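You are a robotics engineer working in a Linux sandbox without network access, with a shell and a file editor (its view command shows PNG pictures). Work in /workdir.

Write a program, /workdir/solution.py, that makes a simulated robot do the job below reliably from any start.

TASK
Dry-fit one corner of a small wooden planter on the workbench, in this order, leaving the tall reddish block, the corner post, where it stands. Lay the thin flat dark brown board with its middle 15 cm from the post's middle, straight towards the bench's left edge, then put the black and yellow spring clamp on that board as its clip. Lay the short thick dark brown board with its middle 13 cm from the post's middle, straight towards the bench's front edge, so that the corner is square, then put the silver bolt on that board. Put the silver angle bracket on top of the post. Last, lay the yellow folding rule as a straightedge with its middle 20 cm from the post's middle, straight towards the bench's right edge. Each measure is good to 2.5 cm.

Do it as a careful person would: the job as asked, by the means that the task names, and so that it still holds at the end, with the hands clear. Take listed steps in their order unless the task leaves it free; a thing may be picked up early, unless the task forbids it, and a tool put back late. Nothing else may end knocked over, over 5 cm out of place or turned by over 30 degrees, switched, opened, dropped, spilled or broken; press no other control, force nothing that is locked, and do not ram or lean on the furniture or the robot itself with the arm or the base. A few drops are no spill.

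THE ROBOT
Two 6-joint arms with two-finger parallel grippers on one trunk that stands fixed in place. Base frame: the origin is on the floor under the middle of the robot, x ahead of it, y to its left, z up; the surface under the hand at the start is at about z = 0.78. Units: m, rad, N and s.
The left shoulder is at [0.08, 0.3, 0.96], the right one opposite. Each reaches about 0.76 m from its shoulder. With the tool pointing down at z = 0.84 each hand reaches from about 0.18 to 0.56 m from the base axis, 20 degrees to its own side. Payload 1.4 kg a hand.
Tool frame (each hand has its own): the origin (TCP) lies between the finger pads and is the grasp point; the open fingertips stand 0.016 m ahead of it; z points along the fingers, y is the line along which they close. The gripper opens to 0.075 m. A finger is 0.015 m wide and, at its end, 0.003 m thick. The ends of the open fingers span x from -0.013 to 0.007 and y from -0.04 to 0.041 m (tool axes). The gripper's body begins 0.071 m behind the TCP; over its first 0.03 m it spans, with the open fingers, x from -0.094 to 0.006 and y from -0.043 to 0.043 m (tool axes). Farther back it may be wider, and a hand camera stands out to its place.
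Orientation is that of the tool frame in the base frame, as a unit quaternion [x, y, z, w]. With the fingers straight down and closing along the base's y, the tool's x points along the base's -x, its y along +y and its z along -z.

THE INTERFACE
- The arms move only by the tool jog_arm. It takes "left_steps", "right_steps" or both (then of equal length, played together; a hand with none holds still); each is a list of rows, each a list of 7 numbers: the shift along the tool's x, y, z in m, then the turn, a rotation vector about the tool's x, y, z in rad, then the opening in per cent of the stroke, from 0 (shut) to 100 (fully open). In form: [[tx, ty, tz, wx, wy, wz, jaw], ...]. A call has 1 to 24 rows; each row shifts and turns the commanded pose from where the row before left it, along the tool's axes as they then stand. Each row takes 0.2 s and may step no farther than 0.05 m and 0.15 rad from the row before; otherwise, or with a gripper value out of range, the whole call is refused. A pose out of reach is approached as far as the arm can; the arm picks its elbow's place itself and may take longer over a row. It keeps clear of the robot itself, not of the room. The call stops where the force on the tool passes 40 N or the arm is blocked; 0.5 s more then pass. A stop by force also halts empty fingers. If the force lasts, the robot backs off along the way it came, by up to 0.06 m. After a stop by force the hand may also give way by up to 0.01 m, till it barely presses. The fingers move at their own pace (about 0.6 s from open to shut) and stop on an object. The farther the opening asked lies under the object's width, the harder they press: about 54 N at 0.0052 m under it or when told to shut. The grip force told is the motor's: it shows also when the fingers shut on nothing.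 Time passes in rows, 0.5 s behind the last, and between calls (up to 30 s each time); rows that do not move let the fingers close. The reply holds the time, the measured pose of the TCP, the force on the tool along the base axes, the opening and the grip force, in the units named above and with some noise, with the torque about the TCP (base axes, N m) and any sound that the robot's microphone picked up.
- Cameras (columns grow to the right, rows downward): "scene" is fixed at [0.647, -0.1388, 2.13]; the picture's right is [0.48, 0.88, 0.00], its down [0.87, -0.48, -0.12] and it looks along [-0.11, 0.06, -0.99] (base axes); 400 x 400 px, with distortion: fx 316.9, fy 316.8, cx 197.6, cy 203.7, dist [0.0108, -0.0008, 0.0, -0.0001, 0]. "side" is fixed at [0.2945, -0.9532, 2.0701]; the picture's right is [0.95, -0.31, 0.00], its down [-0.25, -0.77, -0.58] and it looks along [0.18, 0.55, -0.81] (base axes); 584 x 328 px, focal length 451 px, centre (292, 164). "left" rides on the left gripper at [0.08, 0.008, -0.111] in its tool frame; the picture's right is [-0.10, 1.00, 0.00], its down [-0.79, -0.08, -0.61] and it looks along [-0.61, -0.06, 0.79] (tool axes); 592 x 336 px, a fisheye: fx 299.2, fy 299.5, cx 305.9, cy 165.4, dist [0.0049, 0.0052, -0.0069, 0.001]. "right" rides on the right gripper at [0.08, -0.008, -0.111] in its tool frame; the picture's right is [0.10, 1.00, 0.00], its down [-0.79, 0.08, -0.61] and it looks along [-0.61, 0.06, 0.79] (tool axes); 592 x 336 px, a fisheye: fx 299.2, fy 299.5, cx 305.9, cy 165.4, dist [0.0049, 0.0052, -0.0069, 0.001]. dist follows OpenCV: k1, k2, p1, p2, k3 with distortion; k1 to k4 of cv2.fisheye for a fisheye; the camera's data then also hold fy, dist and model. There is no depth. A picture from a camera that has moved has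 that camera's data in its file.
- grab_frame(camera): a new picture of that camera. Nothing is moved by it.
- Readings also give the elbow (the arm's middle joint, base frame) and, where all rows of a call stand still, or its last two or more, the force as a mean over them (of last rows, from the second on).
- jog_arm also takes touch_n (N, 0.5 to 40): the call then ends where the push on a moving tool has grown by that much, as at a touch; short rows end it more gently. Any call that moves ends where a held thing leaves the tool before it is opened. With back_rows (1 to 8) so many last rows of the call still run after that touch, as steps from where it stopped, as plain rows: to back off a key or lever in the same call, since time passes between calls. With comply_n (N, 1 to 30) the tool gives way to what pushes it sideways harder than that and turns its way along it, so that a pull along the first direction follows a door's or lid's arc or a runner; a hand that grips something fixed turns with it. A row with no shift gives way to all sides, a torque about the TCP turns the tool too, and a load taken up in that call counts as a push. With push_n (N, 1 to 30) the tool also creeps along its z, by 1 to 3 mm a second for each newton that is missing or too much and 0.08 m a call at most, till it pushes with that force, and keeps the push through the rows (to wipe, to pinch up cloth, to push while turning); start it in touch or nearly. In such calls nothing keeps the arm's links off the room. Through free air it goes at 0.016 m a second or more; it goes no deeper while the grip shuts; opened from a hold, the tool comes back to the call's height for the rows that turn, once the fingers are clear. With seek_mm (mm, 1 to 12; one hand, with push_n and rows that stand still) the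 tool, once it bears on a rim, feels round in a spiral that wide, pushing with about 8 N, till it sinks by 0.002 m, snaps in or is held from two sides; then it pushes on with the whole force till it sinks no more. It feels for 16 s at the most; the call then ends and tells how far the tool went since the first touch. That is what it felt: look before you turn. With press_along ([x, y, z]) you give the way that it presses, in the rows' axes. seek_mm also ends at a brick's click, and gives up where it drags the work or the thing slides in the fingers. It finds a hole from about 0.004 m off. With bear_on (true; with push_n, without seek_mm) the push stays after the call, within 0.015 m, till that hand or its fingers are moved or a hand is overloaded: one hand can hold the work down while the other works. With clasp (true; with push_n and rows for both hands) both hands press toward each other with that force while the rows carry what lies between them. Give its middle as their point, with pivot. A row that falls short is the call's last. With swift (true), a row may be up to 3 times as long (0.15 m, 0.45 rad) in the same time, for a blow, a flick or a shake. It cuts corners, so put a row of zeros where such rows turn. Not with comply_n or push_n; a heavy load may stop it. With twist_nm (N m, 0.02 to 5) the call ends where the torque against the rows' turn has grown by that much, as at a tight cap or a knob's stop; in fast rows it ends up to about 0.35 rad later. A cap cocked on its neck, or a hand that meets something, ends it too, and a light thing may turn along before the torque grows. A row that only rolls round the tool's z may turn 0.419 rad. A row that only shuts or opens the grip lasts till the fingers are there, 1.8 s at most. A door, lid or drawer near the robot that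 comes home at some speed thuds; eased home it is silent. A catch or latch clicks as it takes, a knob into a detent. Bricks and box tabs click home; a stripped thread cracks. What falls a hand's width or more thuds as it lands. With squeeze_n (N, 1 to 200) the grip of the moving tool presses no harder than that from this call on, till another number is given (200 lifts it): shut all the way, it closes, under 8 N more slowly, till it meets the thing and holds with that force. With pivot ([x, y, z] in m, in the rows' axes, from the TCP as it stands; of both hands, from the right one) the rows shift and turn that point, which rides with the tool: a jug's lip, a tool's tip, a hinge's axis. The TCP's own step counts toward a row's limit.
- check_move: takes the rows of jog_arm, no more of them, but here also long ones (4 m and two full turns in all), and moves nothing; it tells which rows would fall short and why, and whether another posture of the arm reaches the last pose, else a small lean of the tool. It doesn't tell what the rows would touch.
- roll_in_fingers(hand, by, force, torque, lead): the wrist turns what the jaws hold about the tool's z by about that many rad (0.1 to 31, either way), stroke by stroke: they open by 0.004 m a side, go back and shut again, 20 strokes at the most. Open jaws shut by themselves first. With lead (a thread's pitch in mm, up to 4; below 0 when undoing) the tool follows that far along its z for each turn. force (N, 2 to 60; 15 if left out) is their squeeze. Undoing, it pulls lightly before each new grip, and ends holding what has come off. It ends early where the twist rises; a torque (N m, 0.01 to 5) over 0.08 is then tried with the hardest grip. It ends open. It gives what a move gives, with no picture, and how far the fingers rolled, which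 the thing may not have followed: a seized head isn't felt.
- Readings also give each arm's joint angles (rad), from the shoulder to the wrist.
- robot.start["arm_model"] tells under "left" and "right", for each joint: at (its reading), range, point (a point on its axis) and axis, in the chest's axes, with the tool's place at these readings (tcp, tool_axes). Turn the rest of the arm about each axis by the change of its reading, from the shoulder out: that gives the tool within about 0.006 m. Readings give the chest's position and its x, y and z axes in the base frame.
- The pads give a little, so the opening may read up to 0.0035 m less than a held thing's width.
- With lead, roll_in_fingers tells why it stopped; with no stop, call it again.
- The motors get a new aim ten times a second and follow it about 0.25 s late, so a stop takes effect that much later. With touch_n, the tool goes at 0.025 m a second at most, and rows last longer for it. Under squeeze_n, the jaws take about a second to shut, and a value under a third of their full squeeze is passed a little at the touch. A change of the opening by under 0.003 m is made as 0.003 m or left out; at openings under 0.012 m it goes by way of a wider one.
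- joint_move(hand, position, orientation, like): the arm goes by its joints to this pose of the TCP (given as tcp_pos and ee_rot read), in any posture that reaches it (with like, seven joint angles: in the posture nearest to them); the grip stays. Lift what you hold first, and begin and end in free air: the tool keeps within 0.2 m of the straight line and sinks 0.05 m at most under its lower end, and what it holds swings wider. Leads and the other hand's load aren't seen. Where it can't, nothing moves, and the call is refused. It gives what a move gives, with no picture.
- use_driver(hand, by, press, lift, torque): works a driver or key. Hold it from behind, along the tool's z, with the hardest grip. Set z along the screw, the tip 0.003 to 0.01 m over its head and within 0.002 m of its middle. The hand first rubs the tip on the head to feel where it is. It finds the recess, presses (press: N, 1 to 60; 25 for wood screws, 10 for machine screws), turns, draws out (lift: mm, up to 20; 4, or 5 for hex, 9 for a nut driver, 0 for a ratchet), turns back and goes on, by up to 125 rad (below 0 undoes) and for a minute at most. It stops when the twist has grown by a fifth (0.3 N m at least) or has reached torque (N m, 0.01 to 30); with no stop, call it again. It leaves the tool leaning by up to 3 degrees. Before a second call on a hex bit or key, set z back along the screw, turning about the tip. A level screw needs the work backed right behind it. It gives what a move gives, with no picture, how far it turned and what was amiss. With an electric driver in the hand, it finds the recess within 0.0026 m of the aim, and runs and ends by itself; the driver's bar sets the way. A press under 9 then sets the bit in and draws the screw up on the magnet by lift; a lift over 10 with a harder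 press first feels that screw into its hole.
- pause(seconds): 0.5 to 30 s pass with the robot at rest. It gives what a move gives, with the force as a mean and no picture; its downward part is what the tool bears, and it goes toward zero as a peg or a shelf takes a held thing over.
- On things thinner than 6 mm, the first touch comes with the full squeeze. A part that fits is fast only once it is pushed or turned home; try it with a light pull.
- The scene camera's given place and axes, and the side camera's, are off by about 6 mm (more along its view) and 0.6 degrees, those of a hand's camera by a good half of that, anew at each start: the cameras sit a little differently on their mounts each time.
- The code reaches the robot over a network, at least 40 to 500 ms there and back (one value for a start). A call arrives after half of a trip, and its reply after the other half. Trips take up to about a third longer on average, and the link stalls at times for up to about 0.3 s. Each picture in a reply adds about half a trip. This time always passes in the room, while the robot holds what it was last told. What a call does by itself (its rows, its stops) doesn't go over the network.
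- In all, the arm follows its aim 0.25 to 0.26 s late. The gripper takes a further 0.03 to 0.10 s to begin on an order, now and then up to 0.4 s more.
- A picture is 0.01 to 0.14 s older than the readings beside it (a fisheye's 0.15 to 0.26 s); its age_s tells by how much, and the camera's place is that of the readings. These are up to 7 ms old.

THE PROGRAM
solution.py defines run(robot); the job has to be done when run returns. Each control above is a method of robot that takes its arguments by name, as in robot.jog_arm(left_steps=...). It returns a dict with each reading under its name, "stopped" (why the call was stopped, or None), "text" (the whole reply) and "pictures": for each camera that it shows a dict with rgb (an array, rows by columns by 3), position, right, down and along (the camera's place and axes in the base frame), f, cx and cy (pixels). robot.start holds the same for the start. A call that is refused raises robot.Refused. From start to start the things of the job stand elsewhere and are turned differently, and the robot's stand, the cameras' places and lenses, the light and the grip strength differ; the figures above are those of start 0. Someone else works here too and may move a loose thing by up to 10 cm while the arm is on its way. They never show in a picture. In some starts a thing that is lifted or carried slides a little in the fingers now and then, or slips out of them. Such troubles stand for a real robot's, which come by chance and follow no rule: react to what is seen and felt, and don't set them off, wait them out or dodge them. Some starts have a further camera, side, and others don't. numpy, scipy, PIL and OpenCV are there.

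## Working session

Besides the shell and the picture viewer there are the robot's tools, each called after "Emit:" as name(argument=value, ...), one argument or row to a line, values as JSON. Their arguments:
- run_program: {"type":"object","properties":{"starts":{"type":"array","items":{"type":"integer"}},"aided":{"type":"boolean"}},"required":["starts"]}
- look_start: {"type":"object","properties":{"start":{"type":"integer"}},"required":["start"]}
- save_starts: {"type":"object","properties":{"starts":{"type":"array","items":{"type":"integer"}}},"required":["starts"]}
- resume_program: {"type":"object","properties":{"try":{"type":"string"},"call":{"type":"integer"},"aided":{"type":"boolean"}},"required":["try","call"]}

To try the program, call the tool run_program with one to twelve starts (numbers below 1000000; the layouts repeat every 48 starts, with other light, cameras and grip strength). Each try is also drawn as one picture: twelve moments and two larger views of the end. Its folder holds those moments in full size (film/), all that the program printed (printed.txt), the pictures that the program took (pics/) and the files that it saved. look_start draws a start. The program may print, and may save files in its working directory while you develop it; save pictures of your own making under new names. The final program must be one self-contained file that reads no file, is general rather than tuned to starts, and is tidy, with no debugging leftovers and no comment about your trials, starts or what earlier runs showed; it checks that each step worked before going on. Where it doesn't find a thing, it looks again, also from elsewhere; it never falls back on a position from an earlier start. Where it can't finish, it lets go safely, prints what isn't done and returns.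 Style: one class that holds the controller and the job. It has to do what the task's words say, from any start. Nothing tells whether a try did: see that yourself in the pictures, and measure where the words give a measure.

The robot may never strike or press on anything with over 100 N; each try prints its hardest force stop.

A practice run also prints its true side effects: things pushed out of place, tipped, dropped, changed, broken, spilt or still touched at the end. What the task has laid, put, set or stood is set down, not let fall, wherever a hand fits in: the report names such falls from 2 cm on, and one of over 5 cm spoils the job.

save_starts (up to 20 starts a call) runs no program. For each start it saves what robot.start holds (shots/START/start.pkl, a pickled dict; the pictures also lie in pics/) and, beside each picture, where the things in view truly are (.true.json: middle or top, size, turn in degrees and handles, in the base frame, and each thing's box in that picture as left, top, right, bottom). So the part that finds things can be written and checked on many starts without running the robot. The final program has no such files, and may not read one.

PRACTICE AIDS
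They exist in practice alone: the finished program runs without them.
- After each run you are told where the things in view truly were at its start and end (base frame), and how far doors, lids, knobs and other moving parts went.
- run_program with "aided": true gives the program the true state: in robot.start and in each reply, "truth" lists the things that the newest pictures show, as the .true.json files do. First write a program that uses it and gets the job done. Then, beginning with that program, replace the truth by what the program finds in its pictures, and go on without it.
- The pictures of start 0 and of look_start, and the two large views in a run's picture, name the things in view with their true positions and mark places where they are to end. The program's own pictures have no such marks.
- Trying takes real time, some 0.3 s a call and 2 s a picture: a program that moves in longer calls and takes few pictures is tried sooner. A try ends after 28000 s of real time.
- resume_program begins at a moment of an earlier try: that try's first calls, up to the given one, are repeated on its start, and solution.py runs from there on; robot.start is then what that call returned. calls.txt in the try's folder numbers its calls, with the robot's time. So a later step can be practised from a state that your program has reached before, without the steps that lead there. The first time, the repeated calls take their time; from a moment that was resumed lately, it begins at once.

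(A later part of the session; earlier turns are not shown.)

```bash
cd /workdir; ls src; cat src/1_* src/2_*
```

```text
1_head.py
2_shapes.py
3_arm.py
4_cam.py
5_find.py
6_path.py
7_plan.py
8_job.py
"""Dry-fit one corner of a planter with a two-armed robot.

The overhead camera gives a map of the bench. Every picture of a hand camera is
laid over that map, which tells where the hand truly is and calibrates the arm.
The things are found by fitting their outlines to the pictures, and every move
is planned against their shapes. After each step the bench is measured again.
"""
from contextlib import suppress
from functools import cache
from itertools import combinations, product
from types import SimpleNamespace as Record

import cv2
import numpy as np
from scipy.sparse.csgraph import dijkstra
from scipy.spatial import ConvexHull
from scipy.spatial.transform import Rotation

SIDES = ("left", "right")
JOINTS = [0, 1, 3, 4, 5, 6]
BENCH_Z, BENCH_SIZE = 0.78, np.array([0.69, 1.19])
STROKE, PUSH_TILT = 0.075, np.radians(41)
FINGERS_DOWN = np.diag([-1.0, 1.0, -1.0])

# How far each joint trails its aim through friction, and how far its turn moves the hand.
SLACK = np.array([0.004, 0.012, 0.012, 0.007, 0.005, 0.005])
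LEVERS = np.array([0.55, 0.55, 0.35, 0.25, 0.2, 0.12])

# Sections of a finger from its tip back: tool z, rearmost tool x, thickness.
FINGER = np.array([[0.016, -0.009, 0.003], [0.0, -0.020, 0.005], [-0.012, -0.027, 0.007],
                   [-0.025, -0.035, 0.0105], [-0.04, -0.055, 0.0165], [-0.054, -0.094, 0.023],
                   [-0.068, -0.094, 0.0235]])
FINGER_FRONT, CAMERA_POINTS = 0.006, 8

# The map of the bench: its first cell, the size of a cell and the number of cells.
MAP_ORIGIN, MAP_CELL, MAP_SHAPE = np.array([0.2, -0.66]), 0.002, (400, 680)

# The calibration vector: the overhead camera's error (x, y, turn, scale), then for each
# arm its joints' offsets, its camera's seat and the play of its joints in this posture.
OFFSET = {"left": slice(4, 10), "right": slice(22, 28)}
SEAT = {"left": slice(10, 16), "right": slice(28, 34)}
PLAY = {"left": slice(16, 22), "right": slice(34, 40)}
ARM_SPREAD = [0.022, 0.012, 0.014, 0.055, 0.03, 0.04] + [0.0035] * 3 + [0.006] * 3 + [0.007] * 6
SPREAD = np.array([0.014, 0.014, 0.004, 0.007] + ARM_SPREAD * 2)

# Colour classes, and the planes of a picture's feature stack that hold them.
WALNUT, CHERRY, YELLOW, BLACK, SILVER = range(5)


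def frame(position, rotation=np.eye(3)):
    position, rotation = np.asarray(position, float), np.asarray(rotation, float)
    pose = np.zeros(np.broadcast_shapes(position.shape[:-1], rotation.shape[:-2]) + (4, 4))
    pose[..., :3, :3], pose[..., :3, 3], pose[..., 3, 3] = rotation, position, 1.0
    return pose


def turn(axis, angle):
    angle = np.asarray(angle, float)
    vectors = angle.reshape(-1, 1) * np.asarray(axis, float)
    return Rotation.from_rotvec(vectors).as_matrix().reshape(angle.shape + (3, 3))


def flat_pose(x, y, z, yaw):
    x, y, z, yaw = np.broadcast_arrays(x, y, z, yaw)
    return frame(np.stack([x, y, z], -1), turn([0, 0, 1], yaw))


def tool_axes(yaw, tilt=0.0, lean=0.0):
    """Fingers down, leant along the way they close, tilted ahead, then turned."""
    return turn([0, 0, 1], yaw) @ turn([0, -1, 0], tilt) @ turn([1, 0, 0], lean) @ FINGERS_DOWN


def yaw_of(pose):
    return np.arctan2(pose[..., 1, 0], pose[..., 0, 0])


def inverse(pose):
    rotation = np.swapaxes(pose[..., :3, :3], -1, -2)
    return frame(-(rotation @ pose[..., :3, 3:])[..., 0], rotation)


def carry(pose, points):
    """Points (n, 3) in the frames of one or many poses."""
    return np.asarray(points) @ np.swapaxes(pose[..., :3, :3], -1, -2) + pose[..., None, :3, 3]


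def shifted(pose, shift):
    return frame(pose[..., :3, 3] + shift, pose[..., :3, :3])


def nudged(pose, change):
    return frame(pose[:3, 3] + change[:3], Rotation.from_rotvec(change[3:]).as_matrix() @ pose[:3, :3])


def change_between(first, second):
    rotation = Rotation.from_matrix(second[:3, :3] @ first[:3, :3].T)
    return np.r_[second[:3, 3] - first[:3, 3], rotation.as_rotvec()]


def gap_between(first, second):
    return np.linalg.norm(first[..., :3, 3] - second[..., :3, 3], axis=-1)


def unit(vectors):
    return vectors / (np.linalg.norm(vectors, axis=-1, keepdims=True) + 1e-12)


def ramp(value, zero, one):
    return np.clip((value - zero) / (one - zero), 0.0, 1.0)


def blur(image, sigma, sigma_along=None):
    return cv2.GaussianBlur(image, (0, 0), sigma_along or sigma, sigmaY=sigma)


def sample(image, pixels):
    """An image's values at any array of pixel places, zero outside it."""
    flat = np.asarray(pixels, np.float32).reshape(-1, 2)
    rows = np.pad(flat, ((0, 512 - len(flat) % 512), (0, 0))).reshape(-1, 512, 2)
    values = cv2.remap(image, rows, None, cv2.INTER_LINEAR).reshape((-1,) + image.shape[2:])
    return values[:len(flat)].reshape(pixels.shape[:-1] + image.shape[2:])


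def block(*ranges):
    return np.stack(np.meshgrid(*ranges, indexing="ij"), -1).reshape(-1, len(ranges)).astype(float)


def rod(start, end, half_width, half_height, sides=8):
    """Corners of a level prism between two points."""
    across = unit(np.cross(np.subtract(end, start), [0, 0, 1.0]))
    angles = (np.arange(sides) + (0.5 if sides % 4 == 0 else 0.0)) * 2 * np.pi / sides
    ring = np.outer(np.cos(angles), across) * half_width + np.outer(np.sin(angles), [0, 0, half_height])
    return np.vstack([ring + start, ring + end])


def plank(length, width, height, colour):
    """A model: its coloured convex parts, its grips (a point, the way to close, the width), its holes."""
    spots = np.linspace(-1, 1, 9) * min(length / 2 - 0.014, 0.066)
    grips = [((x, 0, 0), way, span) for x in spots for way, span in (((0, 1, 0), width), ((0, 0, 1), height))]
    return [(block(*np.outer([length, width, height], [-0.5, 0.5])), colour)], grips, []


def spring_clamp():
    parts = [(block((0.059, 0.078), (-0.0065, 0.0065), (-0.011, 0.011)), YELLOW)]
    for sign in (-1, 1):
        spine = np.c_[[0.066, 0.048, 0.008, -0.026, -0.066], sign * np.array([11, 19, 21, 25.5, 36]) / 1000, np.zeros(5)]
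        parts.append((rod((-0.028, 0.0365 * sign, 0), (-0.074, 0.04 * sign, 0), 0.0075, 0.012), YELLOW))
        parts += [(rod(start, end, 0.007, 0.012), BLACK) for start, end in zip(spine, spine[1:])]
    handles = [((-0.045, 0.0355 * sign, 0), (0.14 * sign, 0.99, 0), 0.016) for sign in (-1, 1)]
    return parts, [((0.018, 0, 0), (0, 1, 0), 0.057)] + handles, []


def bolt():
    parts = [(rod((-0.029, 0, 0), (-0.021, 0, 0), 0.0098, 0.0098, 6), SILVER),
             (rod((-0.021, 0, -0.0005), (0.029, 0, -0.003), 0.005, 0.005), SILVER)]
    return parts, [((-0.003, 0, -0.0015), (0, 1, 0), 0.01), ((0, 0, -0.002), (1, 0, 0), 0.058)], []


def angle_bracket():
    parts = [(block((-0.03, 0.03), (-0.02, 0.02), (0, 0.003)), SILVER),
             (block((-0.03, -0.027), (-0.02, 0.02), (0, 0.06)), SILVER)]
    grips = [((-0.0285, 0, 0.042), (1, 0, 0), 0.003), ((0.012, 0, 0.0015), (0, 0, 1), 0.003),
             ((-0.0285, 0, 0.036), (0, 1, 0), 0.04), ((-0.0285, 0, 0.016), (0, 1, 0), 0.04)]
    ring = 0.0065 * np.array([(0, 0), (1, 0), (0, 1), (-1, 0), (0, -1)])
    spots = (np.array([(0.024, -0.008), (0.038, 0.008), (0.052, -0.008)])[:, None] + ring).reshape(-1, 2)
    holes = [(along - 0.03, across, 0.002) for along, across in spots] + [(-0.0285, across, along) for along, across in spots]
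    return parts, grips, holes


# Each thing's parts and grips, and the rotation vectors of the ways in which it may lie.
AS_IS, ON_SIDE, AS_ROOF = (0, 0, 0), (np.pi / 2, 0, 0), (0, 3 * np.pi / 4, 0)
MODELS = {
    "thin board": (plank(0.16, 0.06, 0.02, WALNUT), [AS_IS, ON_SIDE]),
    "post": (plank(0.1, 0.08, 0.13, CHERRY), [AS_IS]),
    "thick board": (plank(0.11, 0.05, 0.04, WALNUT), [AS_IS, ON_SIDE]),
    "rule": (plank(0.233, 0.017, 0.034, YELLOW), [AS_IS, ON_SIDE]),
    "clamp": (spring_clamp(), [AS_IS]),
    "bracket": (angle_bracket(), [AS_IS, ON_SIDE, AS_ROOF]),
    "bolt": (bolt(), [AS_IS]),
}

# The job in its order. A thing goes on another one, or on the bench at an offset from the
# post (ahead, to the left) with its length along that offset.
STEPS = {"thin board": (0.0, 0.15), "clamp": "thin board", "thick board": (-0.13, 0.0),
         "bolt": "thick board", "bracket": "post", "rule": (0.0, -0.2)}


# The point of a thing that goes over the middle of the one it is put on.
SEATS = {"clamp": (0.0, 0.01), "bolt": (-0.003, 0.0), "bracket": (-0.006, 0.0)}

# Where the left hand goes to look over the bench (the right one mirrored): x, y, z, turn, tilt.
LOOKOUTS = [(0.4, 0.28, 0.97, -0.17, 0.0), (0.47, 0.26, 0.975, -1.66, 0.09),
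            (0.41, 0.1, 0.98, 0.96, 0.09), (0.52, 0.18, 0.98, -0.35, 0.42)]


class Setback(Exception):
    """A move didn't go as planned, so the bench has to be looked at again."""


class PlanterCorner:
    """The controller and the job."""

    def __init__(self, robot):
        self.robot, self.reply = robot, robot.start
        self.random = np.random.default_rng(0)
        self.calibration, self.doubt = np.zeros(len(SPREAD)), np.diag(SPREAD ** 2)
        self.arms = {side: self.build_arm(side) for side in SIDES}
        self.things = {name: Record(name=name, pose=None, shape=None, checked=False, touched=False, upset=False,
                                    moves=0, looks=0, misses=[], shapes=[self.build_shape(*model, way) for way in ways])
                       for name, (model, ways) in MODELS.items()}
        rows, columns = np.indices(MAP_SHAPE) * MAP_CELL
        self.cells = np.dstack([rows + MAP_ORIGIN[0], columns + MAP_ORIGIN[1], 0 * rows + BENCH_Z])
        self.overhead = self.given_pose(robot.start["pictures"]["scene"])
        self.trunk = self.crate(np.eye(4), (-0.3, -0.37, 0), (0.11, 0.37, 0.93))
        self.bench = self.map = self.scene = None
        self.clutter, self.done = [], set()

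    # ------------------------------------------------------------------ shapes

    def build_shape(self, parts, grips, holes, way):
        """A thing lying one way, with its origin under its middle."""
        rotation = Rotation.from_rotvec(way).as_matrix()
        corners = np.vstack([part for part, _ in parts]) @ rotation.T
        low, high = corners.min(0), corners.max(0)
        move = frame([*-(low + high)[:2] / 2, -low[2]], rotation)
        parts = [(carry(move, part), colour) for part, colour in parts]
        shape = Record(parts=parts, size=high - low, edges=self.edge_samples(parts),
                       boxes=np.array([[part.min(0), part.max(0)] for part, _ in parts]),
                       holes=carry(move, np.reshape(holes, (-1, 3))), period=np.pi if len(parts) == 1 else 2 * np.pi)
        shape.skin = np.vstack([shape.edges.points[::2]] + [
            block(*[np.arange(start + 0.008, end - 0.004, 0.014) for start, end in box.T[:2]], box[:1, 2])
            for box in shape.boxes])
        shape.grasps = self.build_grasps(shape, [(carry(move, [point])[0], rotation @ closing, width)
                                                 for point, closing, width in grips])
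        return shape

    @staticmethod
    def edge_samples(parts):
        """Points along the parts' edges, with the faces that meet there."""
        hulls, found = [ConvexHull(part) for part, _ in parts], []
        spacing = np.clip(np.ptp(np.vstack([part for part, _ in parts]), axis=0).max() / 18, 0.003, 0.008)
        for hull, (part, colour) in zip(hulls, parts):
            for face, neighbours in enumerate(hull.neighbors):
                for other in neighbours[neighbours > face]:
                    first, second = hull.equations[[face, other], :3]
                    if first @ second > 0.99:
                        continue
                    start, end = part[np.intersect1d(hull.simplices[face], hull.simplices[other])]
                    length = np.linalg.norm(end - start)
                    count = int(np.ceil(length / spacing))
                    for point in start + np.outer((np.arange(count) + 0.5) / count, end - start):
                        if not any((rest.equations @ [*point, 1]).max() < 0.001 for rest in hulls if rest is not hull):
                            found.append((point, (end - start) / count, first, second, colour))
        return Record(**dict(zip(("points", "steps", "first", "second", "colours"), map(np.array, zip(*found)))))

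    def build_grasps(self, shape, grips):
        """Ways to take a thing, in its own frame: the tool's pose as it closes and once it holds."""
        index, flip, tilt, lean, skew, spare, depth = block(
            range(len(grips)), (0, np.pi), np.radians(np.arange(-24, 61, 6)), np.arange(-4, 5) * 0.15,
            np.arange(-2, 3) * 0.3, (0.034, 0.014), (0.016, 0.006)).T
        points, closing, widths = (np.array(column)[index.astype(int)] for column in zip(*grips))
        openings = np.minimum(widths + spare + 0.02 * np.hypot(skew, lean), STROKE)
        floor = np.clip(0.25 * points[:, 2] - 0.0005, 0.001, 0.004) + 0.0075 * np.abs(np.sin(tilt))
        room = (points[:, 2] - floor - openings / 2 * np.abs(np.sin(lean))) / np.cos(tilt)
        beyond = np.minimum(depth, room)
        swing = np.abs(skew) * (shape.size[0] / 2 + np.abs(points[:, 0]))
        aligns = (np.abs(lean) < 0.31) & (np.abs(tilt * lean) < 0.065) & (skew * lean == 0)
        aligns &= swing <= 0.045 * (widths < 0.0195)
        aligns |= (widths < 0.005) & (np.hypot(lean, skew) < 0.7)
        costs = (2 * (tilt - 0.1) ** 2 + (np.hypot(*points.T[:2]) / 0.045) ** 2 + 14 * np.abs(lean) + 8 * np.abs(skew)
                 + 1.5 * (spare < 0.02) + 1.5 * (depth < 0.01) + 1.5 * (np.abs(closing[:, 0]) > 0.9))
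        yaw = np.arctan2(closing[:, 1], closing[:, 0]) - np.pi / 2 + flip
        poses, holds = (frame(points, axes) @ frame(np.c_[0 * yaw + 0.0015, 0 * yaw, beyond - FINGER[0, 0]])
                        for axes in (tool_axes(yaw + skew, tilt, lean), tool_axes(yaw, tilt)))
        fit = aligns & (np.abs(closing[:, 2]) < 0.1) & (widths < 0.065) & (room > 0.012 * (depth < 0.01))
        poses, holds, widths, openings, costs = (values[fit] for values in (poses, holds, widths, openings, costs))
        hand = carry(poses, self.hand_points(openings))
        free = (hand[..., 2].min(1) > 0) & (self.distance(shape.boxes, hand).min(1) > 0.003)
        free &= hand[:, -CAMERA_POINTS:, 2].min(1) > 0.008
        ways = np.stack([np.tile([0, 0, 1.0], (len(poses), 1)), unit([0, 0, 0.3] - poses[:, :3, 2])], 1)
        outline = np.array([[shape.boxes[:, 0].min(0), shape.boxes[:, 1].max(0)]])
        lengths = np.full(ways.shape[:2], 0.035)
        for _ in range(8):
            moved = hand[:, None] + (ways * lengths[..., None])[:, :, None]
            lengths += 0.008 * (self.distance(outline, moved).min(2) < 0.016)
        return Record(poses=poses[free], holds=holds[free], exits=(ways * lengths[..., None])[free],
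                      widths=widths[free], openings=openings[free], costs=costs[free])

    @staticmethod
    def hand_points(opening):
        """Points on the fingers, the gripper's body and last the camera, in the tool frame."""
        depths = np.array([0.016, 0.008, 0, -0.012, -0.025, -0.04, -0.054, -0.068])
        rears, thicknesses = (np.interp(-depths, -FINGER[:, 0], FINGER[:, column]) for column in (1, 2))
        fingers = np.vstack([block(np.linspace(rear, FINGER_FRONT, int((FINGER_FRONT - rear) / 0.02) + 2),
                                   (-thick, -1e-6, 1e-6, thick), (z,))
                             for z, rear, thick in zip(depths, rears, thicknesses)])
        points = np.vstack([fingers, block(np.linspace(-0.096, 0.006, 5), np.linspace(-0.043, 0.043, 4), (-0.07, -0.097)),
                            block((0.02, 0.045), (0,), (-0.12,)), block((0.07, 0.1), (-0.022, 0.022), (-0.105, -0.138))])
        outward = np.sign(points) * [0, 0.5, 0] * (np.arange(len(points)) < len(fingers))[:, None]
        return points + np.multiply.outer(opening, outward)

    def arm_spheres(self, arm, joints, opening):
        """Spheres that cover an arm from its elbow on, the wrist's first."""
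        tool, places = self.chain(arm, joints)
        wrist = carry(tool, [arm.wrist + [0, 0, 0.045], arm.wrist])
        shares = np.linspace(0, 1, 6)[:, None]
        forearm = places[..., 3:4, :] * (1 - shares) + places[..., 2:3, :] * shares
        hand = carry(tool, self.hand_points(opening))
        radii = np.r_[0.04, 0.05, 0.05, [0.045] * 5, np.zeros(hand.shape[-2])]
        return np.concatenate([wrist, forearm, hand], -2), radii

    @staticmethod
    def distance(boxes, points):
        """How far points lie outside the nearest of some boxes."""
        nearest = np.inf
        for low, high in boxes:
            x, y, z = (np.maximum(low[k] - points[..., k], points[..., k] - high[k]) for k in range(3))
            outside = np.sqrt(np.maximum(x, 0) ** 2 + np.maximum(y, 0) ** 2 + np.maximum(z, 0) ** 2)
            nearest = np.minimum(nearest, outside + np.minimum(np.maximum(np.maximum(x, y), z), 0))
        return nearest

    def clearance(self, points, bodies, radii=0.0):
        """For each of many sets of points, the gap to the nearest body, up to 6 cm."""
        gaps = np.full(len(points), 0.06)
        low, high = (points - np.reshape(radii, (-1, 1))).min(1), (points + np.reshape(radii, (-1, 1))).max(1)
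        for body in bodies:
            corners = carry(body.pose, block(*np.c_[body.shape.boxes[:, 0].min(0), body.shape.boxes[:, 1].max(0)]))
            near = np.maximum(corners.min(0) - high, low - corners.max(0)).max(1) < gaps
            if near.any():
                local = (points[near] - body.pose[:3, 3]) @ body.pose[:3, :3]
                gaps[near] = np.minimum(gaps[near], (self.distance(body.shape.boxes, local) - radii).min(1))
        return gaps

    @staticmethod
    def crate(pose, low, high):
        return Record(name="obstacle", pose=pose, shape=Record(boxes=np.array([[low, high]], float)))

    def bodies(self, *left_out):
        return [thing for thing in self.things.values()
                if thing.pose is not None and thing.name not in left_out] + self.clutter

    def on_bench(self, points, margin):
        low, high = self.bench
        return ((points[..., :2] > low + margin) & (points[..., :2] < high - margin)).all(-1)
```

```bash
cd /workdir; cat src/3_* src/4_*
```

```text
    # ------------------------------------------------------------------ kinematics

    def build_arm(self, side):
        """The arm's joints at zero readings, and its camera's place on the tool."""
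        start = self.robot.start
        model = start["arm_model"][side]
        points = np.array(model["point"])[JOINTS] + start["chest position"]
        axes = unit(np.array(model["axis"])[JOINTS])
        tool = frame(np.add(model["tcp"], start["chest position"]), np.transpose(model["tool_axes"]))
        for j, angle in enumerate(np.array(model["at"])[JOINTS]):
            rotation = turn(axes[j], -angle)
            undo = frame(points[j] - rotation @ points[j], rotation)
            points[j:], axes[j:], tool = carry(undo, points[j:]), axes[j:] @ rotation.T, undo @ tool
        tool[:3, :3] = np.round(tool[:3, :3])
        wrist = np.array([points[5, 0], points[4, 1], points[4, 2]])
        arm = Record(side=side, sign=1 if side == "left" else -1, points=points, axes=np.round(axes),
                     tool=tool, wrist=carry(inverse(tool), [wrist])[0],
                     limits=np.array(model["range"])[JOINTS], opening=STROKE, held=None, grip=None, way_out=None)
        arm.aim = self.chain(arm, self.read_joints(arm))[0]
        arm.camera = inverse(arm.aim) @ self.given_pose(start["pictures"][side])
        return arm

    @staticmethod
    def chain(arm, joints):
        """The tool's pose and the joints' places for one or many postures."""
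        pose, places = frame(np.zeros(joints.shape[:-1] + (3,))), []
        for j in range(6):
            places.append(carry(pose, arm.points[j:j + 1]))
            rotation = turn(arm.axes[j], joints[..., j])
            pose = pose @ frame(arm.points[j] - rotation @ arm.points[j], rotation)
        return pose @ arm.tool, np.concatenate(places, -2)

    def solve(self, arm, poses):
        """Postures for tool poses, and how much reach is left (below zero: out of reach)."""
        x_axis, z_axis = poses[..., :3, 0], poses[..., :3, 2]
        base, shoulder, elbow, bend_point, hand_point = arm.points[:5]
        wrist = carry(poses, [arm.wrist])[..., 0, :] - [base[0], base[1], shoulder[2]]
        heading = np.arctan2(wrist[..., 1], wrist[..., 0])
        outward = np.stack([np.cos(heading), np.sin(heading), 0 * heading], -1)
        pitch = np.arctan2((z_axis * outward).sum(-1), z_axis[..., 2]) % (2 * np.pi)
        link = hand_point[2] - bend_point[2]
        out = (wrist * outward).sum(-1) - (shoulder - base)[0] - link * np.sin(pitch)
        up = wrist[..., 2] - link * np.cos(pitch)
        upper, lower = np.linalg.norm(elbow - shoulder), np.linalg.norm(bend_point - elbow)
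        span = np.hypot(out, up)
        bend = np.arccos(np.clip((span ** 2 - upper ** 2 - lower ** 2) / (2 * upper * lower), -1, 1))
        raised = np.arctan2(out, up) - np.arctan2(lower * np.sin(bend), upper + lower * np.cos(bend))
        folded = bend + np.arctan2(*(bend_point - elbow)[[0, 2]] * [-1, 1])
        swing = np.arcsin(np.clip(np.cross(outward, z_axis)[..., 2], -1, 1))
        pivot = outward * np.cos(pitch)[..., None] - np.sin(pitch)[..., None] * [0, 0, 1]
        roll = np.arctan2((np.cross(pivot, x_axis) * z_axis).sum(-1), (pivot * x_axis).sum(-1))
        joints = np.stack([-arm.sign * heading, raised, folded, pitch - raised - folded,
                           np.pi / 2 + arm.sign * swing, -arm.sign * roll], -1)
        return joints, np.minimum(upper + lower - span, 0.1 * self.joint_room(arm, joints))

    def joint_room(self, arm, joints):
        """How far the postures are from the nearest stop that the motors keep to."""
        read = joints - self.calibration[OFFSET[arm.side]]
        return np.minimum(read - arm.limits[:, 0], arm.limits[:, 1] - read).min(-1)

    def read_joints(self, arm):
        return np.array(self.reply[arm.side + "_joint angles"])[JOINTS]

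    def joint_error(self, arm, calibration=None):
        calibration = self.calibration if calibration is None else calibration
        return calibration[OFFSET[arm.side]] + calibration[PLAY[arm.side]]

    def posture(self, arm):
        return self.read_joints(arm) + self.joint_error(arm)

    def tool_pose(self, arm):
        return self.chain(arm, self.posture(arm))[0]

    def grip_width(self, arm):
        return self.reply[arm.side + "_grip_width"]

    # ------------------------------------------------------------------ motion

    @staticmethod
    def rows_through(arm, aims):
        """Rows that take the arm's aim through these poses, none of them too long."""
        rows = []
        for aim in aims:
            start, change = arm.aim, change_between(arm.aim, aim)
            count = int(max(np.linalg.norm(change[:3]) / 0.048, np.linalg.norm(change[3:]) / 0.146)) + 1
            for share in np.arange(1, count + 1) / count:
                step = inverse(arm.aim) @ nudged(start, share * change)
                rows.append(np.r_[step[:3, 3], Rotation.from_matrix(step[:3, :3]).as_rotvec(),
                                  min(100 * arm.opening / STROKE, 100)].tolist())
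                arm.aim = nudged(start, share * change)
        return rows

    def jog(self, aims):
        """Play a list of aims for each side given."""
        rows = {side + "_steps": self.rows_through(self.arms[side], path) for side, path in aims.items()}
        count = max(map(len, rows.values()))
        for steps in rows.values():
            steps += [[0.0] * 6 + steps[-1][6:]] * (count - len(steps))
        for first in range(0, count, 24):
            try:
                self.reply = self.robot.jog_arm(**{key: steps[first:first + 24] for key, steps in rows.items()})
                trouble = self.reply["stopped"]
            except self.robot.Refused as refusal:
                trouble = str(refusal)
            if trouble:
                for arm in map(self.arms.get, aims):
                    arm.aim = self.chain(arm, self.read_joints(arm))[0]
                raise Setback(trouble)

    def paced(self, arm, postures, pace):
        """A posture for each row of a joint path that starts and ends gently and goes at most `pace` m a row."""
        fine = np.vstack([np.linspace(a, b, 30) for a, b in zip(postures, postures[1:])])
        shifts = np.linalg.norm(np.diff(self.chain(arm, fine)[0][:, :3, 3], axis=0), axis=1)
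        rows = np.r_[0, np.cumsum(np.maximum(shifts, np.abs(np.diff(fine, axis=0)).max(1) / 3.5) / pace + 1e-9)]
        count = int(rows[-1]) + 2
        weights = np.minimum(np.minimum(np.arange(count) + 1, count - np.arange(count)) / 2, 1)
        marks = np.cumsum(weights) / weights.sum() * rows[-1]
        return np.stack([np.interp(marks, rows, column) for column in fine.T], -1)

    def follow(self, paths, pace=0.035):
        """Take arms along joint paths through free air, given by side."""
        aims = {}
        for side, path in paths.items():
            arm, play = self.arms[side], PLAY[side]
            self.calibration[play], self.doubt[play], self.doubt[:, play] = 0, 0, 0
            self.doubt[play, play] = np.diag(SPREAD[play] ** 2)
            path = np.vstack([self.solve(arm, arm.aim)[0], np.array(path[1:]) - self.joint_error(arm)])
            aims[side] = self.chain(arm, self.paced(arm, path, pace))[0]
        self.jog(aims)
        for arm in map(self.arms.get, paths):
            lag = self.solve(arm, arm.aim)[0] - self.read_joints(arm)
            if (np.abs(lag) > 2 * SLACK + 0.015).any():
                arm.aim = self.chain(arm, self.read_joints(arm) + np.clip(lag, -SLACK, SLACK))[0]

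    def glide(self, arm, goal, pace=0.015):
        """Move the tool straight to a pose near by, aiming ahead of each joint by its slack."""
        start, read = self.tool_pose(arm), self.read_joints(arm)
        line = np.array([nudged(start, share * change_between(start, goal)) for share in np.linspace(0, 1, 12)])
        postures = self.paced(arm, self.solve(arm, line)[0] - self.joint_error(arm), pace)
        lag, way = self.solve(arm, arm.aim)[0] - read, np.sign(postures[-1] - read)
        moving = ramp(np.abs(postures[-1] - read), 0.0, SLACK / 2)
        lead = moving * way * np.maximum(way * lag, SLACK) + (1 - moving) * np.clip(lag, -SLACK, SLACK)
        self.jog({arm.side: self.chain(arm, postures + lead)[0]})
        return gap_between(self.tool_pose(arm), goal)

    def settle(self, arm, goal, pace=0.015):
        """Glide to a pose and mend a small miss. Returns how far from it the tool stays."""
        before, gap = np.inf, self.glide(arm, goal, pace)
        while 0.002 < gap < min(before - 0.001, 0.013):
            before, gap = gap, self.glide(arm, goal, pace)
        return gap

    def set_fingers(self, arm, opening):
        arm.opening = opening
        self.jog({arm.side: [arm.aim]})

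    # ------------------------------------------------------------------ cameras

    @staticmethod
    def given_pose(picture):
        left, _, right = np.linalg.svd(np.c_[picture["right"], picture["down"], picture["along"]])
        return frame(picture["position"], left @ right)

    @staticmethod
    def make_view(picture, pose):
        return Record(pose=pose, rgb=picture["rgb"].astype(np.float32), fisheye=picture.get("model") == "fisheye",
                      focal=np.array([picture["f"], picture.get("fy", picture["f"])]),
                      centre=np.array([picture["cx"], picture["cy"]]),
                      bend=np.asarray(picture.get("dist", np.zeros(4))),
                      seen=np.pad(np.ones(np.subtract(picture["rgb"].shape[:2], 4), np.float32), 2))

    @staticmethod
    def project(view, points):
        local = (np.asarray(points, np.float32) - view.pose[:3, 3].astype(np.float32)) @ view.pose[:3, :3].astype(np.float32)
        radius, k = np.hypot(local[..., 0], local[..., 1]) + np.float32(1e-9), view.bend.astype(np.float32)
        if view.fisheye:
            angle = np.arctan2(radius, local[..., 2])
            square = np.minimum(angle * angle, 2)
            scale = angle * (1 + square * (k[0] + square * (k[1] + square * (k[2] + square * k[3])))) / radius
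        else:
            square = np.minimum((radius / local[..., 2]) ** 2, 2)
            scale = (1 + square * (k[0] + square * k[1])) / local[..., 2]
        return local[..., :2] * scale[..., None] * view.focal.astype(np.float32) + view.centre.astype(np.float32)

    def blot(self, mask, view, points, margin):
        """Clear the picture of a convex body from a mask."""
        middles = (points[:, None] + points[None]).reshape(-1, 3) / 2 if view.fisheye else points
        ahead = middles[unit(middles - view.pose[:3, 3]) @ view.pose[:3, 2] > 0.05]
        if len(ahead) > 2:
            outline = cv2.convexHull(np.int32(np.round(self.project(view, ahead))))
            cv2.fillConvexPoly(mask, outline, 0)
            cv2.polylines(mask, [outline], True, 0, 2 * margin + 1)

    @staticmethod
    def finger_corners(sign, opening):
        """The corners of one finger's sections in the tool frame."""
        return np.array([block((rear, FINGER_FRONT), sign * (opening / 2 + np.array([0, thick])), (z,))
                         for z, rear, thick in FINGER])

    def hide_hand(self, view, arm):
        tool, opening = view.pose @ inverse(self.camera_seat(arm)), self.grip_width(arm)
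        for sign in (-1, 1):
            sections = self.finger_corners(sign, opening)
            for near, far in zip(sections, sections[1:]):
                self.blot(view.seen, view, carry(tool, np.vstack([near, far])), 3)
        reach = opening / 2 + 0.024
        self.blot(view.seen, view, carry(tool, block((-0.09, 0.007), (-reach, 0, reach), (-0.063, -0.1))), 3)
        rows, columns = np.indices(view.seen.shape)
        view.seen[np.hypot(columns - view.centre[0], rows - view.centre[1]) > 1.02 * view.focal[0]] = 0

    def hide_arm(self, view, arm):
        centres, radii = self.arm_spheres(arm, self.posture(arm), STROKE)
        sizes = (radii + 0.015) * view.focal[0] / np.linalg.norm(centres - view.pose[:3, 3], axis=1)
        for pixel, size in zip(self.project(view, centres), sizes):
            cv2.circle(view.seen, (int(pixel[0]), int(pixel[1])), int(size) + 1, 0, -1)

    def camera_seat(self, arm, calibration=None):
        calibration = self.calibration if calibration is None else calibration
        return nudged(arm.camera, calibration[SEAT[arm.side]])

    def find_seat(self, arm, picture):
        """Find how the camera sits on the hand from the outline of the open fingers."""
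        view = self.make_view(picture, self.camera_seat(arm))
        z = np.linspace(0.015, -0.05, 40)
        rear, thick = (np.interp(-z, -FINGER[:, 0], FINGER[:, column]) for column in (1, 2))
        half, lines = self.grip_width(arm) / 2, []
        for sign in (-1, 1):
            outer = np.c_[0 * z + FINGER_FRONT, sign * (half + thick), z]
            tip = np.linspace(outer[0], [rear[0], sign * half, z[0]], 8) + [0, 0, 0.001]
            inner = np.c_[rear, 0 * z + sign * half, z][:24]
            lines += [(outer, [0, sign * 6e-4, 0]), (tip, [0, 0, 9e-4]), (inner, [0, -sign * 6e-4, 0])]
        points = np.vstack([line for line, _ in lines])
        outward = np.vstack([np.tile(way, (len(line), 1)) for line, way in lines])
        warmth = blur(np.log(view.rgb + 8) @ np.float32([1.5, 0, -1]), 1.0)
        best = np.zeros(3)
        for step, count in ((0.0012, 9), (0.0004, 4)):
            shifts = best + block(*[np.arange(-count, count + 1) * step] * 3)
            outside, inside = (sample(warmth, self.project(view, points + way * outward - shifts[:, None]))
                               for way in (2, -2))
            score = np.tanh((outside - inside) / 0.3).mean(1)
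            best = shifts[score.argmax()]
        if score.max() > 0.4:
            slope = np.eye(len(SPREAD))[SEAT[arm.side]][:3]
            gain = self.doubt @ slope.T @ np.linalg.inv(slope @ self.doubt @ slope.T + np.eye(3) * 0.0009 ** 2)
            self.calibration += gain @ best
            self.doubt -= gain @ slope @ self.doubt
        return score.max() > 0.4

    # ------------------------------------------------------------------ calibration

    @staticmethod
    def as_mapped(pose, error):
        """A camera's pose in a map that is shifted, turned and scaled by this error."""
        middle, rotation = np.array([0.55, 0.0, BENCH_Z]), turn([0, 0, 1], error[2])
        position = middle + (1 + error[3]) * rotation @ (pose[:3, 3] - middle) + [error[0], error[1], 0]
        return frame(position, rotation @ pose[:3, :3])

    def camera_pose(self, arm, calibration):
        tool = self.chain(arm, self.read_joints(arm) + self.joint_error(arm, calibration))[0]
        return self.as_mapped(tool @ self.camera_seat(arm, calibration), calibration[:4])

    def camera_slope(self, arm):
        """How a hand camera's pose changes with the calibration."""
        pose = self.camera_pose(arm, self.calibration)
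        return np.array([change_between(pose, self.camera_pose(arm, self.calibration + 1e-5 * step))
                         for step in np.eye(len(SPREAD))]).T / 1e-5

    def bench_texture(self, view, window):
        """The bare bench as a view shows it, on a window of the map's cells, and where it shows."""
        bare, cells = view.seen.copy(), self.cells[window]
        for thing in self.bodies():
            for box in thing.shape.boxes:
                self.blot(bare, view, carry(thing.pose, block(*(box + [[-0.006], [0.006]]).T)), 2)
        pixels = self.project(view, cells)
        grey = np.log(view.rgb @ np.float32([0.3, 0.5, 0.2]) + 8)
        shown = (sample(bare, pixels) > 0.99) & self.on_bench(cells, 0.008)
        if view.fisheye:
            grey, rays = blur(grey, 0.9), cells - view.pose[:3, 3]
            shown &= (rays ** 2).sum(-1) < 0.005 * view.focal[0] * -rays[..., 2]
        return cv2.remap(grey, pixels, None, cv2.INTER_CUBIC), shown.astype(np.float32)

    @staticmethod
    def grain(grey, shown, scale):
        """The texture at one scale, freed of the light, with marks across the grain stressed."""
        def mean(image, *sigma):
            return blur(image * shown, *sigma) / (blur(shown, *sigma) + 1e-4)

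        detail = mean(grey, scale) - mean(grey, 4 * scale)
        detail -= 0.6 * mean(detail, 0.3, 8 * scale)
        detail /= np.sqrt(mean(detail * detail, 8 * scale) + 0.003 ** 2)
        return 2.5 * np.tanh(detail / 2.5) * shown

    @staticmethod
    def bench_slope(pose, points):
        """How the bench points seen by a camera move with a change of its pose."""
        rays = points - pose[:3, 3]
        slope = np.concatenate([np.tile(np.eye(3), (len(rays), 1, 1)),
                                np.cross(np.eye(3), rays[:, None]).transpose(0, 2, 1)], 2)
        return slope[:, :2] - rays[:, :2, None] / rays[:, 2, None, None] * slope[:, 2:]

    def search_pose(self, view, window, doubt):
        """The likely change of a camera's pose that lays its picture best over the map."""
        seen = self.grain(*self.bench_texture(view, window), 1.6)[::2, ::2]
        known = cv2.copyMakeBorder(self.grain(self.map.grey[window], self.map.shown[window], 1.6)[::2, ::2],
                                   8, 8, 8, 8, cv2.BORDER_CONSTANT)
        corner, cell = self.cells[window][0, 0], 2 * MAP_CELL

        def rays_to_cells(pose):
            x, y, height = pose[:3, 3] - corner
            return np.array([[0, -height, y], [-height, 0, x], [0, 0, cell]]) @ pose[:3, :3]

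        best, best_change = -np.inf, np.zeros(6)
        for change in self.random.multivariate_normal(np.zeros(6), doubt, 400):
            warp = rays_to_cells(nudged(view.pose, change)) @ np.linalg.inv(rays_to_cells(view.pose))
            laid = cv2.warpPerspective(seen, warp, seen.shape[::-1])
            _, score, _, (column, row) = cv2.minMaxLoc(cv2.matchTemplate(known, laid, cv2.TM_CCORR))
            score /= np.sqrt((laid * laid).sum() + 1)
            if score > best:
                best, best_change = score, change + np.r_[cell * (row - 8), cell * (column - 8), 0, 0, 0, 0]
        return best_change

    def align(self, view, window, doubt, change):
        """Refine a change of a camera's pose. Returns it, its weight and the pictures' likeness."""
        start, prior, weight, likeness = view.pose, np.linalg.inv(doubt), np.zeros((6, 6)), 0.0
        for scale in (3.0, 3.0, 2.4, 2.0, 2.0, 1.5, 1.5, 1.5):
            moved = Record(**{**vars(view), "pose": nudged(start, change)})
            grey, shown = self.bench_texture(moved, window)
            shown *= self.map.shown[window]
            inner = cv2.erode(shown, np.ones((5, 5))) > 0
            if inner.sum() < 1200:
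                return change, weight, 0.0
            layers = self.grain(grey, shown, scale), self.grain(self.map.grey[window], shown, scale)
            slope = self.bench_slope(moved.pose, self.cells[window][inner])
            seen, known = (np.einsum("in,nij->nj", np.array(np.gradient(layer, MAP_CELL))[:, inner], slope)
                           for layer in layers)
            misfit, both = (layers[0] - layers[1])[inner], (seen + known) / 2
            trust = 1 / (misfit.var() * 8 * np.pi * scale ** 2)
            values, vectors = np.linalg.eigh(seen.T @ known + known.T @ seen)
            weight = trust * (0.4 * vectors * np.maximum(values, 0) @ vectors.T + 0.2 * both.T @ both)
            change = change + np.linalg.solve(weight + prior, trust * both.T @ misfit - prior @ change)
            likeness = np.corrcoef(layers[0][inner], layers[1][inner])[0, 1]
        return change, weight, likeness

    def register(self, arm, view):
        """Lay a hand's picture over the map, and let the calibration learn from it."""
        slope = self.camera_slope(arm)
        doubt = slope @ self.doubt @ slope.T + np.eye(6) * 1e-7
        rows, columns = np.nonzero(self.bench_texture(view, np.s_[::4, ::4])[1])
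        if len(rows) < 100:
            return False
        window = np.s_[max(4 * rows.min() - 16, 0):4 * rows.max() + 16,
                       max(4 * columns.min() - 16, 0):4 * columns.max() + 16]
        tries = [self.align(view, window, doubt, np.zeros(6))]
        for widening, enough in ((1, 0.72), (4, 0.55)):
            if max(likeness for _, _, likeness in tries) < enough:
                tries.append(self.align(view, window, widening * doubt, self.search_pose(view, window, widening * doubt)))
        change, weight, likeness = max(tries, key=lambda found: found[2])
        strangeness = change @ np.linalg.solve(doubt, change)
        if likeness < (0.45 if strangeness < 10 else 0.55):
            return False
        if strangeness > 25:
            self.doubt *= strangeness / 12
            doubt = slope @ self.doubt @ slope.T + np.eye(6) * 1e-7
        view.pose, gain = nudged(view.pose, change), self.doubt @ slope.T @ np.linalg.inv(doubt)
        for _ in range(3):
            self.calibration += gain @ change_between(self.camera_pose(arm, self.calibration), view.pose)
        self.doubt -= gain @ (doubt - np.linalg.inv(np.linalg.inv(doubt) + weight / 1.5)) @ gain.T
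        return True

    def reconcile(self, arm, view, thing, found):
        """Share the gap between a thing's known place and where a hand sees it between that thing and the calibration."""
        middle = carry(found.pose, [(0, 0, thing.shape.size[2] / 4)])
        slope, known = self.bench_slope(view.pose, middle)[0] @ self.camera_slope(arm), 0.004 ** 2
        unseen = found.pose[:2, :2] * (0.001 + 0.15 * thing.shape.size[:2] * (1 - found.sight))
        pull = np.linalg.solve(known * np.eye(2) + slope @ self.doubt @ slope.T + unseen @ unseen.T,
                               (found.pose - thing.pose)[:2, 3])
        self.calibration -= self.doubt @ slope.T @ pull
        thing.pose = flat_pose(*(thing.pose[:2, 3] + known * pull), thing.pose[2, 3], yaw_of(found.pose))

    def look(self, arm):
        """A picture of a hand's camera, with the camera's true pose."""
        self.reply = self.robot.pause(seconds=0.5)
        picture = self.robot.grab_frame(camera=arm.side)["pictures"][arm.side]
        view = self.make_view(picture, self.camera_pose(arm, self.calibration))
        self.hide_hand(view, arm)
        if arm.held:
            arm.held.pose = self.tool_pose(arm) @ arm.grip.load
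        view.registered = self.register(arm, view)
        self.add_colours(view)
        return view
```

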